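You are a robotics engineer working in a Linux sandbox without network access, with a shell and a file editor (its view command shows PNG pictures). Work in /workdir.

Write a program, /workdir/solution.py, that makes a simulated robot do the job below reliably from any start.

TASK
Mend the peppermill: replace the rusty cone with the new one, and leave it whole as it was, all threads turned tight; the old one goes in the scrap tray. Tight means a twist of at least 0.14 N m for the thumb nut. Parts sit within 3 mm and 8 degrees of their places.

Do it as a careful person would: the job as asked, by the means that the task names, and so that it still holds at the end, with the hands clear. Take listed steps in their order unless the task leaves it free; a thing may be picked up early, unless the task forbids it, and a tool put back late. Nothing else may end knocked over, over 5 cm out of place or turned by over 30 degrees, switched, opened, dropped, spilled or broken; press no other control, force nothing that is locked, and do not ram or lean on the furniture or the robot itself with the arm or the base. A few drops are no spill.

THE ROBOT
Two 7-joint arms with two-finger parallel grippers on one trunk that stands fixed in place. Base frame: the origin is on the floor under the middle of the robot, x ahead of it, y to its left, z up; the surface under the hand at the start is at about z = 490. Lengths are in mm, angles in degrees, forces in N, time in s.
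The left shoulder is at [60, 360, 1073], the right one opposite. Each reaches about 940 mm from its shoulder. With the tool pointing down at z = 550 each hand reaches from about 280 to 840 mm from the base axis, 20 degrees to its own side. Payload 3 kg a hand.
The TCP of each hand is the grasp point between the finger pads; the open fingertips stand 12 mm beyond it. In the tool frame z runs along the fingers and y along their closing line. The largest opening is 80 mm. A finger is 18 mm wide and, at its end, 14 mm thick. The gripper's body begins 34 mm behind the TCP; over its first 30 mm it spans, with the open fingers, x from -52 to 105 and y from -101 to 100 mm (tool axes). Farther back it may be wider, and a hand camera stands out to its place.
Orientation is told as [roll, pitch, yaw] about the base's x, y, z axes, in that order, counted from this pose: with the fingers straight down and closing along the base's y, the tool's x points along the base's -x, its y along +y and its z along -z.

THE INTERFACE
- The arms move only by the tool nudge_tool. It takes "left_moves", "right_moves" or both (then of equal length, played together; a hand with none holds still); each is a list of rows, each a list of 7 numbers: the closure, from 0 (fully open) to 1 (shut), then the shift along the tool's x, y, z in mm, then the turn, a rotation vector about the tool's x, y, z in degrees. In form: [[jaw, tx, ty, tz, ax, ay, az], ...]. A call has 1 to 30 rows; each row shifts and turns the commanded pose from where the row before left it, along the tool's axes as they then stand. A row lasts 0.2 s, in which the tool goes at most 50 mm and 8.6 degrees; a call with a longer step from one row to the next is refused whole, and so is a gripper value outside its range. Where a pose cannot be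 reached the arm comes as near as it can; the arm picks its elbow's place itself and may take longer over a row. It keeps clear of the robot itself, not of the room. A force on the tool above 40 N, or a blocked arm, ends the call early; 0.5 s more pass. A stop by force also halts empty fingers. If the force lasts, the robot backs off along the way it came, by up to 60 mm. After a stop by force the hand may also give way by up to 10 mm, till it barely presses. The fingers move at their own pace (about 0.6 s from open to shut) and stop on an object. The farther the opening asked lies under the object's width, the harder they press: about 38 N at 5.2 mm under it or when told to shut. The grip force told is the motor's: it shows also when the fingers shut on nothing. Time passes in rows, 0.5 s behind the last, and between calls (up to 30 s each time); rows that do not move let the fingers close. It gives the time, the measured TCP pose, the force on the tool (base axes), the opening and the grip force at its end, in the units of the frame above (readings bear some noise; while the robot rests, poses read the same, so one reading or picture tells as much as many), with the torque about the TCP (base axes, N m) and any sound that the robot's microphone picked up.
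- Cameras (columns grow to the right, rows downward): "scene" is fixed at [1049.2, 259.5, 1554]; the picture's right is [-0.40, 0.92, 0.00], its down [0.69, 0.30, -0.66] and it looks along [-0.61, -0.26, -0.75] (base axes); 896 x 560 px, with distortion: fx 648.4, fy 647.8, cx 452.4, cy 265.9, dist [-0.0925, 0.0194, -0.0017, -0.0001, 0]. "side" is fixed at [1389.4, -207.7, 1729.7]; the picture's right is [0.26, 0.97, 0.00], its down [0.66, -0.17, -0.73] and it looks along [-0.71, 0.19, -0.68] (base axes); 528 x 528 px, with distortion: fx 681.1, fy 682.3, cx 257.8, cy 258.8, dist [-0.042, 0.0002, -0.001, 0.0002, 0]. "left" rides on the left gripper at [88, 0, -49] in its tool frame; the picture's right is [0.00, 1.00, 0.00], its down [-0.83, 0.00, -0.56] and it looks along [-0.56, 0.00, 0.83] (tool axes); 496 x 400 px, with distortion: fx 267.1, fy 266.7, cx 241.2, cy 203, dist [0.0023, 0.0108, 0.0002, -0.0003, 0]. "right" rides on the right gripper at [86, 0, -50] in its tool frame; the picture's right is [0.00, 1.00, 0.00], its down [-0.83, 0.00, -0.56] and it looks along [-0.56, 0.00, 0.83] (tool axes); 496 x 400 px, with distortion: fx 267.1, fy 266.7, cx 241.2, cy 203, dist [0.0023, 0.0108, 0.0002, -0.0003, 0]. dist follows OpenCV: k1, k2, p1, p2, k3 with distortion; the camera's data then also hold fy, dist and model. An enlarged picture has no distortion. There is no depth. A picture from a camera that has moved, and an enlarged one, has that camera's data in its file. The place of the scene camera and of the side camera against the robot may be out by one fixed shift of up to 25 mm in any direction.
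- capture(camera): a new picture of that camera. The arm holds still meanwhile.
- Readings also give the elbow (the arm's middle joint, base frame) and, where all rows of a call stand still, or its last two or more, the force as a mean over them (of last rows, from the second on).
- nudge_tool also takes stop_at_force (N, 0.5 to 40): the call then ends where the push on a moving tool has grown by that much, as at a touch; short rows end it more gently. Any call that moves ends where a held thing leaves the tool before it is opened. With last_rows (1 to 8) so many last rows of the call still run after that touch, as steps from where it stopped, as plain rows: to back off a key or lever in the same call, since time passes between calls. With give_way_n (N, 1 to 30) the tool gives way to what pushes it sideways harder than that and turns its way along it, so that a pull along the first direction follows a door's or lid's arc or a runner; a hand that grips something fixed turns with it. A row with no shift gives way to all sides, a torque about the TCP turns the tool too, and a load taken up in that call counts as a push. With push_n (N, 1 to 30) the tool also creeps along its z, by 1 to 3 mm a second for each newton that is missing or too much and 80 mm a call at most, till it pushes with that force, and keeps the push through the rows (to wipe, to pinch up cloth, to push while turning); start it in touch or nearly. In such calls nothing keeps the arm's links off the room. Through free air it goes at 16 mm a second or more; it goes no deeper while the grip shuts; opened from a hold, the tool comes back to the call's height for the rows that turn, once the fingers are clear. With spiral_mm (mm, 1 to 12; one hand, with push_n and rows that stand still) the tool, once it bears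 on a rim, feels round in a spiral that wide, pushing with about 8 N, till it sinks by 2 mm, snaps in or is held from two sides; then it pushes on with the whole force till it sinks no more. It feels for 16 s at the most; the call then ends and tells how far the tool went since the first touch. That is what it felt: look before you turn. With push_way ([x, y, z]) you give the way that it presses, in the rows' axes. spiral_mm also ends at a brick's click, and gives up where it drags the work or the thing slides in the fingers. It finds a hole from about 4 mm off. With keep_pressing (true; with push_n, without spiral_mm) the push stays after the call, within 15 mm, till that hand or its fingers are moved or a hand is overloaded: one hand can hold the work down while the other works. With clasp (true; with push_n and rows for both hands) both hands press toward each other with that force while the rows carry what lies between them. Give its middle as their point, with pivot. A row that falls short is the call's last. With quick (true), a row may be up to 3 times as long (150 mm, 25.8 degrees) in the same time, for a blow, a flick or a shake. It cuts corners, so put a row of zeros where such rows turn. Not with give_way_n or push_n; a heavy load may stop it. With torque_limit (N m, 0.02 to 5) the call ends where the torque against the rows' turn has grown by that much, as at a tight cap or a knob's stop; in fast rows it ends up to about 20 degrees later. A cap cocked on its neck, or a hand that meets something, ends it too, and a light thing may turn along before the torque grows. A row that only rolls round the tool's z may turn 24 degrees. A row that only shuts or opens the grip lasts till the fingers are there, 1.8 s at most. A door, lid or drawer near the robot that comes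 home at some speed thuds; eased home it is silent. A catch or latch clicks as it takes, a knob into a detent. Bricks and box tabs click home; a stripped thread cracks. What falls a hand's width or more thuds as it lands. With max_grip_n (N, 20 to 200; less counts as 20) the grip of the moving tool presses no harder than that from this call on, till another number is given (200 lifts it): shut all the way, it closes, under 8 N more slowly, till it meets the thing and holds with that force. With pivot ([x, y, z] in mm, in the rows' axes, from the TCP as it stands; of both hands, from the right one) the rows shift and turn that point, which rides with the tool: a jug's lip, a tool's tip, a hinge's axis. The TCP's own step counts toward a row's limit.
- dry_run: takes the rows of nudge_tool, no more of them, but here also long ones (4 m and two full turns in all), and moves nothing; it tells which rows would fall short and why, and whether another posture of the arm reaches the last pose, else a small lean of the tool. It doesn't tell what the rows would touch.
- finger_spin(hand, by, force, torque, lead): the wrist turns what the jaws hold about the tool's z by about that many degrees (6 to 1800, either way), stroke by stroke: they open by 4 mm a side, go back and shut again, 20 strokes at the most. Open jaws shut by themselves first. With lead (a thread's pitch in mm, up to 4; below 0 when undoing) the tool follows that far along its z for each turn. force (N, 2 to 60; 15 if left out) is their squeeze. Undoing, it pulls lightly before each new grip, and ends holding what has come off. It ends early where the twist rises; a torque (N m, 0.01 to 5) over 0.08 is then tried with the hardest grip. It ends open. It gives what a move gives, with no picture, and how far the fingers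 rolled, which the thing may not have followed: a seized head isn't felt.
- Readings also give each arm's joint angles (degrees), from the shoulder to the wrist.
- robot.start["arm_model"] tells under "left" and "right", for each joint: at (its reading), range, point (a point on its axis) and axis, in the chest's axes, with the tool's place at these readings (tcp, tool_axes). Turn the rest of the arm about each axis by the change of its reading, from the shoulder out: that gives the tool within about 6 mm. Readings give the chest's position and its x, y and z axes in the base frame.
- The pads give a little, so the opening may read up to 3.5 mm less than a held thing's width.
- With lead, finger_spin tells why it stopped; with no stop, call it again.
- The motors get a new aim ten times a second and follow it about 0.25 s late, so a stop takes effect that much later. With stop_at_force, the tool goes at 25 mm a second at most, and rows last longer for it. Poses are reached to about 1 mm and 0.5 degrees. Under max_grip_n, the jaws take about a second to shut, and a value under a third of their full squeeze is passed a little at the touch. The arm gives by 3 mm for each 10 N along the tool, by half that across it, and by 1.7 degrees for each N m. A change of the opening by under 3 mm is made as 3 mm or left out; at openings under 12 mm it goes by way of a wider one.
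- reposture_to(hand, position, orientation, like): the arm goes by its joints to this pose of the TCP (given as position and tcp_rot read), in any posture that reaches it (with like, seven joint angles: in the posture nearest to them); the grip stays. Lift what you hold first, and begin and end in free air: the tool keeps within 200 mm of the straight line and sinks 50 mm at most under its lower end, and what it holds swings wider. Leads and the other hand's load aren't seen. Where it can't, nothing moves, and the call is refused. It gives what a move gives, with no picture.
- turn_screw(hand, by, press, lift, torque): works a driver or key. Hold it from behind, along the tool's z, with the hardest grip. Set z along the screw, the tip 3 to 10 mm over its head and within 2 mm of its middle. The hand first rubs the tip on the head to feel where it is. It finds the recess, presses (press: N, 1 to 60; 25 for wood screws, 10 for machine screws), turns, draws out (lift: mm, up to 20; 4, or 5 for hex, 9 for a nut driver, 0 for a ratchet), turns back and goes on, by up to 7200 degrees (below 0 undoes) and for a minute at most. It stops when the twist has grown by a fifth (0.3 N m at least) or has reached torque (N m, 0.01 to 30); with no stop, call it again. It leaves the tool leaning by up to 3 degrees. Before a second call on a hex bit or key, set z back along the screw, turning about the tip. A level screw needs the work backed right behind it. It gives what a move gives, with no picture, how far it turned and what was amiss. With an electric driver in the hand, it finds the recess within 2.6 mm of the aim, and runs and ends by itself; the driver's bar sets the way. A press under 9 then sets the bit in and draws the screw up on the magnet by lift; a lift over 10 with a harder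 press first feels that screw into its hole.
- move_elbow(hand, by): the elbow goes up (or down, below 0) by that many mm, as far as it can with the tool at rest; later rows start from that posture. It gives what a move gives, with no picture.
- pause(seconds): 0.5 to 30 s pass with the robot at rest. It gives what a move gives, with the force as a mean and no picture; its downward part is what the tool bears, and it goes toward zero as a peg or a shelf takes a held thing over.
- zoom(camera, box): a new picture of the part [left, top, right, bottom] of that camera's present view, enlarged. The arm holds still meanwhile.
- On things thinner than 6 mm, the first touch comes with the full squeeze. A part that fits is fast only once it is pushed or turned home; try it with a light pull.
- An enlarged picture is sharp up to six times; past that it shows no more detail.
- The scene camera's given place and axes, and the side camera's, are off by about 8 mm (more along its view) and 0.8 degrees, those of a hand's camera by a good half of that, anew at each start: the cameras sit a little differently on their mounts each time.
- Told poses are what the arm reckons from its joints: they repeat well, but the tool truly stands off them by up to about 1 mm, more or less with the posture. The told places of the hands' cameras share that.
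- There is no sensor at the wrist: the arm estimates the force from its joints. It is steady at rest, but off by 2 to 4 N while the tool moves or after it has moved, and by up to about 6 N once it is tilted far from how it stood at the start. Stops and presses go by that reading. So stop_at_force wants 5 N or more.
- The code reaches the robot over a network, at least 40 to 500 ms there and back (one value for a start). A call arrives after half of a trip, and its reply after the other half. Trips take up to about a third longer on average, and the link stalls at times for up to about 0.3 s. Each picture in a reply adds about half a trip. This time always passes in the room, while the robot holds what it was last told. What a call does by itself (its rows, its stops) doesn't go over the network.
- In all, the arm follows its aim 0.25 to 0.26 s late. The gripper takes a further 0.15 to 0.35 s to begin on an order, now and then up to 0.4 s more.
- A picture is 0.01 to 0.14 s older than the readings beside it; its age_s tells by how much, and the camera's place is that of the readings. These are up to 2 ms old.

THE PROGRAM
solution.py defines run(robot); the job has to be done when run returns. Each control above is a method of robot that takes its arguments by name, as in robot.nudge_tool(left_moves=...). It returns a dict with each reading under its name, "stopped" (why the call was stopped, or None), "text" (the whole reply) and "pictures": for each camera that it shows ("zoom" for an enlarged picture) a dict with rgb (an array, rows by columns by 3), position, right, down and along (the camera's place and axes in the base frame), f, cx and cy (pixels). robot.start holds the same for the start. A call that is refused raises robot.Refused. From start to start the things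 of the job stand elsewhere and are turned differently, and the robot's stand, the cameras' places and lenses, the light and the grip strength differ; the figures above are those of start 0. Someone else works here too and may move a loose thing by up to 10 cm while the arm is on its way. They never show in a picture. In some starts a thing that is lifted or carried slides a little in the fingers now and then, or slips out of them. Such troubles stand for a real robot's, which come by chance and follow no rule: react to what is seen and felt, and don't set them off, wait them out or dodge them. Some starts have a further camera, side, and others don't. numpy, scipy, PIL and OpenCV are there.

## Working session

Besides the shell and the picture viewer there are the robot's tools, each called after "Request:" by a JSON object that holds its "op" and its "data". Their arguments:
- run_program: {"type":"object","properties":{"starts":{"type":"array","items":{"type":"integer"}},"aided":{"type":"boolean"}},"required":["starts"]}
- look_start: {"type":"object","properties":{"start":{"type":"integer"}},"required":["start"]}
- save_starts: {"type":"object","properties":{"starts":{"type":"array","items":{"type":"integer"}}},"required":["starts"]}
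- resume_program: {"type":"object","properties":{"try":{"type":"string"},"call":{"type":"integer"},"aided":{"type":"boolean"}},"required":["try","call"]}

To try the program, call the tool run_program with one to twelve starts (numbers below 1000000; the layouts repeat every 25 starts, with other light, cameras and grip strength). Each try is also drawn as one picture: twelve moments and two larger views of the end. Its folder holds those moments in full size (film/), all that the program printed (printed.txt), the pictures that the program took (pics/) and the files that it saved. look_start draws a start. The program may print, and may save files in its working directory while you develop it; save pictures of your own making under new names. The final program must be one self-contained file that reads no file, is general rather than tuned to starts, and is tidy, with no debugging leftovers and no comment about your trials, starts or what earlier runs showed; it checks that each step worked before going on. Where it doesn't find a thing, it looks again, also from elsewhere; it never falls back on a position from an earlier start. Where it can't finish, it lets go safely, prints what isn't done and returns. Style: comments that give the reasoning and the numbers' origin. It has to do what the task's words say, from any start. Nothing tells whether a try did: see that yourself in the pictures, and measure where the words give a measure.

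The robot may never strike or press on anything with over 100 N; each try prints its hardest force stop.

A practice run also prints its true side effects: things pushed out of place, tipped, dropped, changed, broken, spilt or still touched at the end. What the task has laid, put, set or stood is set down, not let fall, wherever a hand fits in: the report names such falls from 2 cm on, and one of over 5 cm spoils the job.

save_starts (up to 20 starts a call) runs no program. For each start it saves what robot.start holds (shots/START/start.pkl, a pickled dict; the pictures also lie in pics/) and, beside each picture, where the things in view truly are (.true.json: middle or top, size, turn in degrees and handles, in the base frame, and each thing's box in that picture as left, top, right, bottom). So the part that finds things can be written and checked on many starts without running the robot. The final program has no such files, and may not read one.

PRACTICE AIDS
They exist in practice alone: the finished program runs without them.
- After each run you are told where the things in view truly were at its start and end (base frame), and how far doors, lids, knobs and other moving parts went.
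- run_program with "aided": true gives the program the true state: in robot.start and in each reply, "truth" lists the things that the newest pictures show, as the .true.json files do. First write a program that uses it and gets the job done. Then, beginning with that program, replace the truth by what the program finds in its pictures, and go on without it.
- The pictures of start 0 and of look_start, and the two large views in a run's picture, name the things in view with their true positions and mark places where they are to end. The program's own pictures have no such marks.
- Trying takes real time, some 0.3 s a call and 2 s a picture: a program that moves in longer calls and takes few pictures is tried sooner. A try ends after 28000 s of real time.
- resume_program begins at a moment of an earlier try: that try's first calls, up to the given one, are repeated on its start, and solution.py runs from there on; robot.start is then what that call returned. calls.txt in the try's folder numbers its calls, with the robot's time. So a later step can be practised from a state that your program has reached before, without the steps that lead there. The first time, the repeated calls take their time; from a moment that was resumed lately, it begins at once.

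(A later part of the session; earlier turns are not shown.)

Request:
{"op": "run_program", "data": {"starts": [2076,2077,2078,2079,2080,2081,2082,2083,2084,2085,2086,2087]}}

```text
start 2076: the program ran to its end; ended at 569 s after 340 calls; force stops 0; side effects: none; picture: runs/063_start2076/film.png
truly, at the start (base frame, mm): peppermill middle [759.0, 104.0, 866.0], turned -114.0 degrees; new cone middle [765.0, 272.0, 806.0], turned -56.0 degrees; mill bridge middle [763.0, 102.0, 908.0], turned -114.0 degrees; setting wheel middle [763.0, 102.0, 921.0], turned -114.0 degrees; mill crank middle [747.0, 65.0, 946.0], turned -114.0 degrees; thumb nut middle [763.0, 102.0, 951.0], turned -114.0 degrees; rusty cone middle [763.0, 102.0, 894.0], turned -114.0 degrees; scrap tray top [729.0, -72.0, 788.0], turned -90.0 degrees; scrap tray middle [729.0, -72.0, 795.0], turned -90.0 degrees
truly, at the end (base frame, mm): peppermill middle [758.0, 105.0, 866.0], turned -114.0 degrees; new cone middle [762.0, 103.0, 894.0], turned -88.0 degrees; mill bridge middle [762.0, 104.0, 908.0], turned -114.0 degrees; setting wheel middle [762.0, 103.0, 921.0], turned -113.0 degrees; mill crank middle [745.0, 67.0, 945.0], turned -116.0 degrees; thumb nut middle [762.0, 103.0, 951.0], turned -114.0 degrees; rusty cone middle [729.0, -71.0, 810.0], turned -107.0 degrees; scrap tray top [729.0, -72.0, 788.0], turned -90.0 degrees
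Trying again: the new cone slipped out of the fingers.
The thumb nut bears a twist of 0.17 N m.
The mill is mended.

start 2077: the program ran to its end; ended at 566 s after 336 calls; force stops 0; side effects: none; picture: runs/063_start2077/film.png
truly, at the start (base frame, mm): peppermill middle [767.0, 52.0, 866.0], turned -72.0 degrees; new cone middle [708.0, 185.0, 806.0], turned -11.0 degrees; mill bridge middle [771.0, 54.0, 908.0], turned -72.0 degrees; setting wheel middle [771.0, 54.0, 921.0], turned -72.0 degrees; mill crank middle [784.0, 15.0, 946.0], turned -72.0 degrees; thumb nut middle [771.0, 54.0, 951.0], turned -72.0 degrees; rusty cone middle [771.0, 54.0, 894.0], turned -72.0 degrees; scrap tray top [700.0, -100.0, 788.0], turned -83.0 degrees
truly, at the end (base frame, mm): peppermill middle [767.0, 53.0, 866.0], turned -72.0 degrees; new cone middle [771.0, 54.0, 894.0], turned -12.0 degrees; mill bridge middle [772.0, 55.0, 908.0], turned -72.0 degrees; setting wheel middle [771.0, 54.0, 921.0], turned -70.0 degrees; mill crank middle [784.0, 16.0, 945.0], turned -71.0 degrees; thumb nut middle [771.0, 54.0, 951.0], turned -74.0 degrees; rusty cone middle [700.0, -99.0, 810.0], turned -112.0 degrees; scrap tray top [701.0, -100.0, 788.0], turned -83.0 degrees
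The thumb nut bears a twist of 0.24 N m.
The mill is mended.

start 2078: the program ran to its end; ended at 602 s after 333 calls; force stops 0; side effects: none; picture: runs/063_start2078/film.png
truly, at the start (base frame, mm): peppermill middle [763.0, 181.0, 866.0], turned -95.0 degrees; new cone middle [743.0, 315.0, 806.0], turned 7.0 degrees; mill bridge middle [767.0, 181.0, 908.0], turned -95.0 degrees; setting wheel middle [767.0, 181.0, 921.0], turned -95.0 degrees; mill crank middle [763.0, 141.0, 946.0], turned -95.0 degrees; thumb nut middle [767.0, 181.0, 951.0], turned -95.0 degrees; rusty cone middle [767.0, 181.0, 894.0], turned -95.0 degrees; scrap tray top [685.0, -24.0, 788.0], turned -89.0 degrees; scrap tray middle [685.0, -24.0, 795.0], turned -89.0 degrees
truly, at the end (base frame, mm): peppermill middle [765.0, 182.0, 866.0], turned -97.0 degrees; new cone middle [770.0, 182.0, 894.0], turned 5.0 degrees; mill bridge middle [770.0, 182.0, 908.0], turned -97.0 degrees; setting wheel middle [769.0, 181.0, 921.0], turned -94.0 degrees; mill crank middle [764.0, 141.0, 945.0], turned -98.0 degrees; thumb nut middle [770.0, 181.0, 951.0], turned 24.0 degrees; rusty cone middle [685.0, -25.0, 810.0], turned -96.0 degrees; scrap tray top [685.0, -24.0, 788.0], turned -89.0 degrees
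The thumb nut bears a twist of 0.24 N m.
The mill is mended.

start 2079: the program ran to its end; ended at 667 s after 385 calls; force stops 0; side effects: none; picture: runs/063_start2079/film.png
truly, at the start (base frame, mm): peppermill middle [792.0, 163.0, 866.0], turned -89.0 degrees; new cone middle [829.0, 389.0, 782.0], turned -2.0 degrees; mill bridge middle [796.0, 164.0, 908.0], turned -89.0 degrees; setting wheel middle [796.0, 164.0, 921.0], turned -89.0 degrees; mill crank middle [797.0, 123.0, 945.0], turned -89.0 degrees; thumb nut middle [796.0, 164.0, 951.0], turned -89.0 degrees; rusty cone middle [796.0, 164.0, 894.0], turned -89.0 degrees; scrap tray top [775.0, -28.0, 788.0], turned -90.0 degrees; scrap tray middle [775.0, -28.0, 795.0], turned -90.0 degrees
truly, at the end (base frame, mm): peppermill middle [791.0, 164.0, 866.0], turned -89.0 degrees; new cone middle [796.0, 164.0, 894.0], turned -87.0 degrees; mill bridge middle [796.0, 165.0, 908.0], turned -89.0 degrees; setting wheel middle [796.0, 164.0, 921.0], turned -87.0 degrees; mill crank middle [798.0, 123.0, 945.0], turned -88.0 degrees; thumb nut middle [796.0, 164.0, 951.0], turned -101.0 degrees; rusty cone middle [751.0, -28.0, 810.0], turned -89.0 degrees; scrap tray top [775.0, -28.0, 788.0], turned -90.0 degrees
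The thumb nut bears a twist of 0.27 N m.
The thumb nut bears a twist of 0.19 N m.
The mill is mended.

start 2080: the program ran to its end; ended at 604 s after 338 calls; force stops 0; side effects: none; picture: runs/063_start2080/film.png
truly, at the start (base frame, mm): peppermill middle [805.0, 150.0, 866.0], turned -110.0 degrees; new cone middle [724.0, 280.0, 806.0], turned -92.0 degrees; mill bridge middle [810.0, 149.0, 908.0], turned -110.0 degrees; setting wheel middle [810.0, 149.0, 921.0], turned -110.0 degrees; mill crank middle [796.0, 111.0, 946.0], turned -110.0 degrees; thumb nut middle [810.0, 149.0, 951.0], turned -110.0 degrees; rusty cone middle [810.0, 149.0, 894.0], turned -110.0 degrees; scrap tray top [677.0, -27.0, 788.0], turned -92.0 degrees; scrap tray middle [677.0, -27.0, 795.0], turned -92.0 degrees
truly, at the end (base frame, mm): peppermill middle [805.0, 150.0, 866.0], turned -111.0 degrees; new cone middle [810.0, 148.0, 894.0], turned -92.0 degrees; mill bridge middle [810.0, 148.0, 908.0], turned -111.0 degrees; setting wheel middle [810.0, 148.0, 921.0], turned -110.0 degrees; mill crank middle [795.0, 111.0, 945.0], turned -112.0 degrees; thumb nut middle [810.0, 148.0, 951.0], turned -128.0 degrees; rusty cone middle [677.0, -26.0, 810.0], turned -110.0 degrees; scrap tray top [677.0, -27.0, 788.0], turned -92.0 degrees
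The thumb nut bears a twist of 0.27 N m.
The mill is mended.

start 2081: the program ran to its end; ended at 723 s after 363 calls; force stops 0; side effects: none; picture: runs/063_start2081/film.png
truly, at the start (base frame, mm): peppermill middle [762.0, 12.0, 866.0], turned -74.0 degrees; new cone middle [799.0, 134.0, 806.0], turned -72.0 degrees; mill bridge middle [766.0, 14.0, 908.0], turned -74.0 degrees; setting wheel middle [766.0, 14.0, 921.0], turned -73.0 degrees; mill crank middle [778.0, -25.0, 945.0], turned -73.0 degrees; thumb nut middle [766.0, 14.0, 951.0], turned -74.0 degrees; rusty cone middle [766.0, 14.0, 894.0], turned -74.0 degrees; scrap tray top [742.0, -129.0, 788.0], turned -84.0 degrees; scrap tray middle [742.0, -129.0, 795.0], turned -84.0 degrees; green work board middle [800.0, 36.0, 777.0], turned -84.0 degrees
truly, at the end (base frame, mm): peppermill middle [762.0, 13.0, 866.0], turned -74.0 degrees; new cone middle [766.0, 15.0, 894.0], turned -73.0 degrees; mill bridge middle [766.0, 15.0, 908.0], turned -74.0 degrees; setting wheel middle [766.0, 14.0, 921.0], turned -73.0 degrees; mill crank middle [780.0, -23.0, 945.0], turned -70.0 degrees; thumb nut middle [766.0, 14.0, 951.0], turned -62.0 degrees; rusty cone middle [716.0, -130.0, 810.0], turned -75.0 degrees; scrap tray top [742.0, -129.0, 788.0], turned -84.0 degrees; green work board middle [800.0, 36.0, 777.0], turned -84.0 degrees
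The thumb nut bears a twist of 0.21 N m.
The thumb nut bears a twist of 0.20 N m.
The mill is mended.

start 2082: the program ran to its end; ended at 833 s after 382 calls; force stops 0; side effects: none; picture: runs/063_start2082/film.png
truly, at the start (base frame, mm): peppermill middle [725.0, 120.0, 866.0], turned -63.0 degrees; new cone middle [708.0, 251.0, 806.0], turned -167.0 degrees; mill bridge middle [729.0, 122.0, 908.0], turned -63.0 degrees; setting wheel middle [729.0, 122.0, 921.0], turned -63.0 degrees; mill crank middle [747.0, 86.0, 946.0], turned -63.0 degrees; thumb nut middle [729.0, 122.0, 951.0], turned -63.0 degrees; rusty cone middle [729.0, 122.0, 894.0], turned -63.0 degrees; scrap tray top [639.0, -57.0, 788.0], turned -88.0 degrees; scrap tray middle [639.0, -57.0, 795.0], turned -88.0 degrees
truly, at the end (base frame, mm): peppermill middle [725.0, 119.0, 866.0], turned -63.0 degrees; new cone middle [729.0, 121.0, 894.0], turned -168.0 degrees; mill bridge middle [729.0, 121.0, 908.0], turned -63.0 degrees; setting wheel middle [729.0, 121.0, 921.0], turned -69.0 degrees; mill crank middle [748.0, 86.0, 945.0], turned -61.0 degrees; thumb nut middle [729.0, 121.0, 951.0], turned -71.0 degrees; rusty cone middle [638.0, -57.0, 810.0], turned -63.0 degrees; scrap tray top [639.0, -57.0, 788.0], turned -88.0 degrees
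Trying again: the setting wheel slipped out of the fingers.
The thumb nut bears a twist of 0.21 N m.
The thumb nut bears a twist of 0.24 N m.
The mill is mended.

start 2083: the program ran to its end; ended at 781 s after 381 calls; force stops 0; side effects: none; picture: runs/063_start2083/film.png
truly, at the start (base frame, mm): peppermill middle [768.0, 14.0, 866.0], turned -118.0 degrees; new cone middle [789.0, 163.0, 806.0], turned -138.0 degrees; mill bridge middle [771.0, 12.0, 908.0], turned -118.0 degrees; setting wheel middle [771.0, 12.0, 921.0], turned -118.0 degrees; mill crank middle [752.0, -24.0, 946.0], turned -118.0 degrees; thumb nut middle [771.0, 12.0, 951.0], turned -118.0 degrees; rusty cone middle [772.0, 12.0, 894.0], turned -118.0 degrees; scrap tray top [731.0, -153.0, 788.0], turned -87.0 degrees; scrap tray middle [731.0, -153.0, 795.0], turned -87.0 degrees
truly, at the end (base frame, mm): peppermill middle [768.0, 13.0, 866.0], turned -119.0 degrees; new cone middle [772.0, 10.0, 894.0], turned -138.0 degrees; mill bridge middle [772.0, 10.0, 908.0], turned -119.0 degrees; setting wheel middle [772.0, 10.0, 921.0], turned -117.0 degrees; mill crank middle [752.0, -24.0, 945.0], turned -119.0 degrees; thumb nut middle [772.0, 11.0, 951.0], turned -165.0 degrees; rusty cone middle [704.0, -153.0, 810.0], turned -122.0 degrees; scrap tray top [731.0, -153.0, 788.0], turned -87.0 degrees
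Trying again: the fingers did not close on the new cone.
Trying again: the bridge slipped out of the fingers.
Trying again: the bridge slipped out of the fingers.
The thumb nut bears a twist of 0.32 N m.
The mill is mended.

start 2084: the program ran to its end; ended at 598 s after 330 calls; force stops 0; side effects: none; picture: runs/063_start2084/film.png
truly, at the start (base frame, mm): peppermill middle [781.0, 122.0, 866.0], turned -118.0 degrees; new cone middle [733.0, 256.0, 806.0], turned 140.0 degrees; mill bridge middle [785.0, 120.0, 908.0], turned -118.0 degrees; setting wheel middle [785.0, 120.0, 921.0], turned -118.0 degrees; mill crank middle [767.0, 84.0, 946.0], turned -118.0 degrees; thumb nut middle [785.0, 120.0, 951.0], turned -118.0 degrees; rusty cone middle [785.0, 120.0, 894.0], turned -118.0 degrees; scrap tray top [696.0, -58.0, 788.0], turned -86.0 degrees; scrap tray middle [696.0, -58.0, 795.0], turned -86.0 degrees
truly, at the end (base frame, mm): peppermill middle [781.0, 123.0, 866.0], turned -118.0 degrees; new cone middle [786.0, 121.0, 894.0], turned 139.0 degrees; mill bridge middle [786.0, 122.0, 908.0], turned -119.0 degrees; setting wheel middle [786.0, 121.0, 921.0], turned -116.0 degrees; mill crank middle [766.0, 85.0, 945.0], turned -119.0 degrees; thumb nut middle [785.0, 121.0, 951.0], turned 5.0 degrees; rusty cone middle [695.0, -58.0, 810.0], turned -118.0 degrees; scrap tray top [696.0, -58.0, 788.0], turned -86.0 degrees
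The thumb nut bears a twist of 0.25 N m.
The mill is mended.

start 2085: the program ran to its end; ended at 650 s after 369 calls; force stops 0; side effects: none; picture: runs/063_start2085/film.png
truly, at the start (base frame, mm): peppermill middle [731.0, 78.0, 866.0], turned -92.0 degrees; new cone middle [741.0, 366.0, 782.0], turned 141.0 degrees; mill bridge middle [736.0, 78.0, 908.0], turned -92.0 degrees; setting wheel middle [736.0, 78.0, 921.0], turned -92.0 degrees; mill crank middle [734.0, 38.0, 946.0], turned -92.0 degrees; thumb nut middle [736.0, 78.0, 951.0], turned -92.0 degrees; rusty cone middle [736.0, 78.0, 894.0], turned -92.0 degrees; scrap tray top [678.0, -46.0, 788.0], turned -92.0 degrees; scrap tray middle [678.0, -46.0, 795.0], turned -92.0 degrees; green work board middle [759.0, 109.0, 777.0], turned -92.0 degrees
truly, at the end (base frame, mm): peppermill middle [731.0, 78.0, 866.0], turned -93.0 degrees; new cone middle [735.0, 78.0, 894.0], turned -169.0 degrees; mill bridge middle [736.0, 79.0, 908.0], turned -93.0 degrees; setting wheel middle [735.0, 78.0, 921.0], turned -100.0 degrees; mill crank middle [733.0, 38.0, 945.0], turned -93.0 degrees; thumb nut middle [735.0, 78.0, 951.0], turned -158.0 degrees; rusty cone middle [678.0, -47.0, 810.0], turned -72.0 degrees; scrap tray top [678.0, -46.0, 788.0], turned -92.0 degrees; green work board middle [759.0, 109.0, 777.0], turned -92.0 degrees
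truly, parts that move: white mailer front wall turns from 90 (shut) to 0 (open) degrees: 0 at the start, 0 to 0 on the way, 0 at the end
The thumb nut bears a twist of 0.30 N m.
The mill is mended.

start 2086: the program ran to its end; ended at 573 s after 329 calls; force stops 0; side effects: none; picture: runs/063_start2086/film.png
truly, at the start (base frame, mm): peppermill middle [750.0, 95.0, 866.0], turned -102.0 degrees; new cone middle [668.0, 279.0, 806.0], turned 152.0 degrees; mill bridge middle [754.0, 94.0, 908.0], turned -102.0 degrees; setting wheel middle [754.0, 94.0, 921.0], turned -102.0 degrees; mill crank middle [746.0, 55.0, 946.0], turned -102.0 degrees; thumb nut middle [754.0, 94.0, 951.0], turned -102.0 degrees; rusty cone middle [754.0, 94.0, 894.0], turned -102.0 degrees; scrap tray top [633.0, -89.0, 788.0], turned -90.0 degrees; scrap tray middle [633.0, -89.0, 795.0], turned -90.0 degrees
truly, at the end (base frame, mm): peppermill middle [750.0, 95.0, 866.0], turned -102.0 degrees; new cone middle [754.0, 94.0, 894.0], turned 151.0 degrees; mill bridge middle [754.0, 93.0, 908.0], turned -102.0 degrees; setting wheel middle [754.0, 94.0, 921.0], turned -101.0 degrees; mill crank middle [746.0, 55.0, 945.0], turned -102.0 degrees; thumb nut middle [754.0, 94.0, 951.0], turned -117.0 degrees; rusty cone middle [634.0, -89.0, 810.0], turned -102.0 degrees; scrap tray top [633.0, -89.0, 788.0], turned -90.0 degrees
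The thumb nut bears a twist of 0.25 N m.
The mill is mended.

start 2087: the program ran to its end; ended at 1830 s after 600 calls; force stops 0; side effects: none; picture: runs/063_start2087/film.png
truly, at the start (base frame, mm): peppermill middle [736.0, 92.0, 866.0], turned -109.0 degrees; new cone middle [708.0, 248.0, 806.0], turned 1.0 degrees; mill bridge middle [741.0, 91.0, 908.0], turned -109.0 degrees; setting wheel middle [741.0, 91.0, 921.0], turned -109.0 degrees; mill crank middle [727.0, 53.0, 946.0], turned -109.0 degrees; thumb nut middle [741.0, 91.0, 951.0], turned -109.0 degrees; rusty cone middle [741.0, 91.0, 894.0], turned -109.0 degrees; scrap tray top [623.0, -66.0, 788.0], turned -93.0 degrees; scrap tray middle [623.0, -66.0, 795.0], turned -93.0 degrees
truly, at the end (base frame, mm): peppermill middle [735.0, 92.0, 866.0], turned -111.0 degrees; new cone middle [740.0, 90.0, 894.0], turned -1.0 degrees; mill bridge middle [740.0, 91.0, 908.0], turned -111.0 degrees; setting wheel middle [740.0, 90.0, 921.0], turned -109.0 degrees; mill crank middle [726.0, 52.0, 945.0], turned -110.0 degrees; thumb nut middle [739.0, 90.0, 951.0], turned -120.0 degrees; rusty cone middle [623.0, -66.0, 810.0], turned -117.0 degrees; scrap tray top [623.0, -65.0, 788.0], turned -93.0 degrees
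Trying again: the crank slipped out of the fingers.
The thumb nut bears a twist of 0.27 N m.
The thumb nut bears a twist of 0.29 N m.
The mill is mended.
```

View /workdir/runs/063_start2087/film.png

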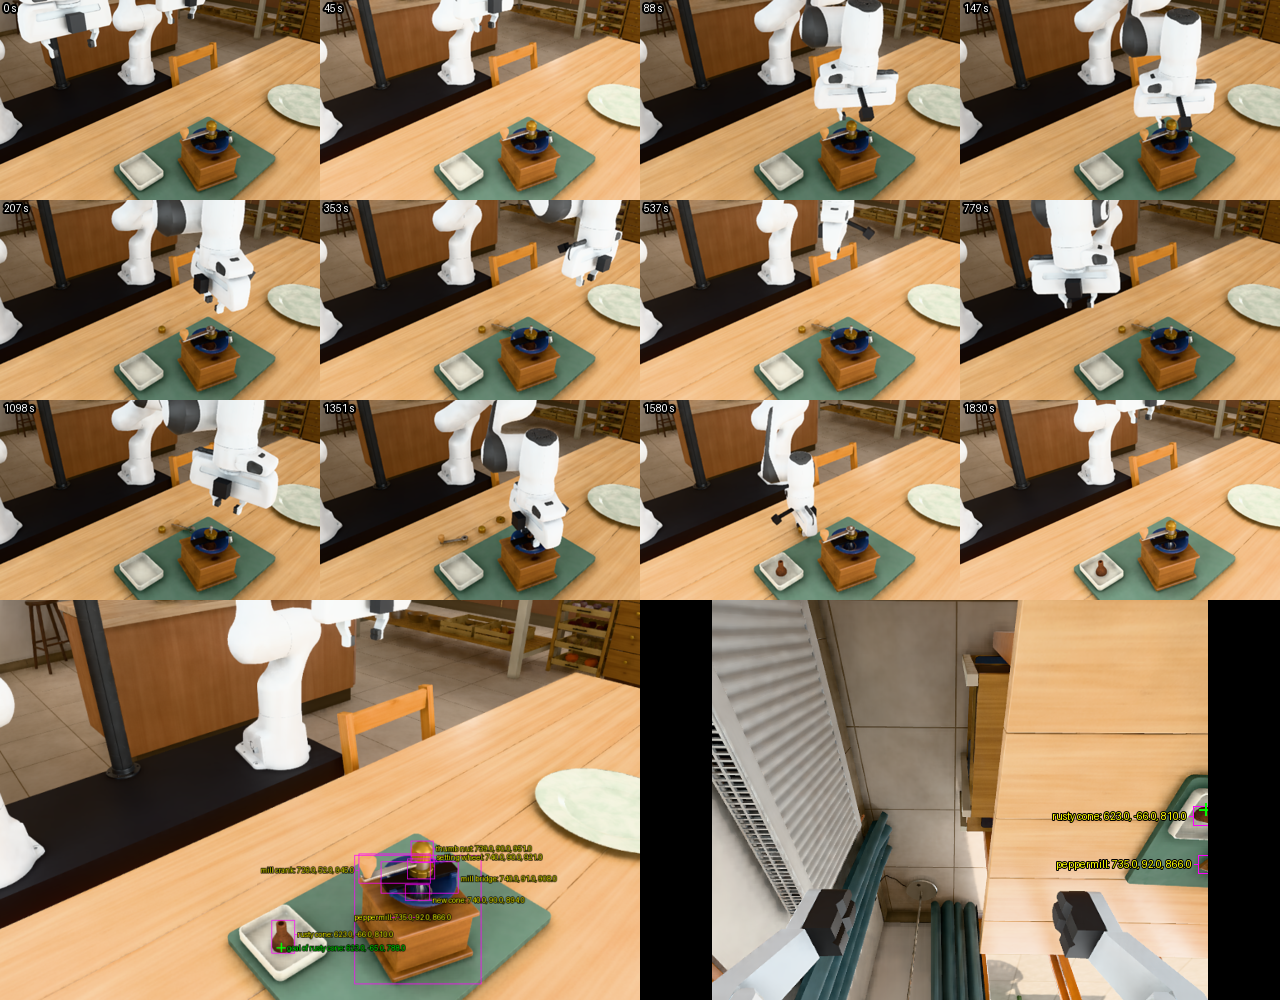

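```bash
cd /workdir; cmp solution.py runs/063_start2087/solution.py && echo same; cp solution.py dev/fallback_063.py; grep -n "open(\|truth\|pickle\|TODO\|debug" solution.py; cat runs/063_*/printed.txt | sort | uniq -c | sort -rn; awk 'NR%25==0' runs/063_start2087/calls.txt | cut -c1-140
```

```text
same
     12 The mill is mended.
      3 The thumb nut bears a twist of 0.27 N m.
      3 The thumb nut bears a twist of 0.24 N m.
      2 Trying again: the bridge slipped out of the fingers.
      2 The thumb nut bears a twist of 0.25 N m.
      2 The thumb nut bears a twist of 0.21 N m.
      1 Trying again: the setting wheel slipped out of the fingers.
      1 Trying again: the new cone slipped out of the fingers.
      1 Trying again: the fingers did not close on the new cone.
      1 Trying again: the crank slipped out of the fingers.
      1 The thumb nut bears a twist of 0.32 N m.
      1 The thumb nut bears a twist of 0.30 N m.
      1 The thumb nut bears a twist of 0.29 N m.
      1 The thumb nut bears a twist of 0.20 N m.
      1 The thumb nut bears a twist of 0.19 N m.
      1 The thumb nut bears a twist of 0.17 N m.
25 57.7 s nudge_tool
50 115.4 s nudge_tool
75 163.7 s nudge_tool
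100 214.4 s nudge_tool
125 353.3 s zoom
150 543.2 s nudge_tool
175 715.5 s nudge_tool
200 895.9 s zoom
225 1097.9 s nudge_tool
250 1203.1 s nudge_tool
275 1283.5 s reposture_to
300 1339.4 s nudge_tool
325 1391.3 s zoom
350 1452.4 s nudge_tool
375 1501.2 s nudge_tool
400 1546.8 s nudge_tool
425 1591.8 s nudge_tool
450 1649.9 s nudge_tool
475 1699.0 s nudge_tool
500 1721.5 s zoom
525 1739.6 s nudge_tool
550 1763.7 s nudge_tool
575 1803.3 s zoom
600 1830.0 s nudge_tool
```

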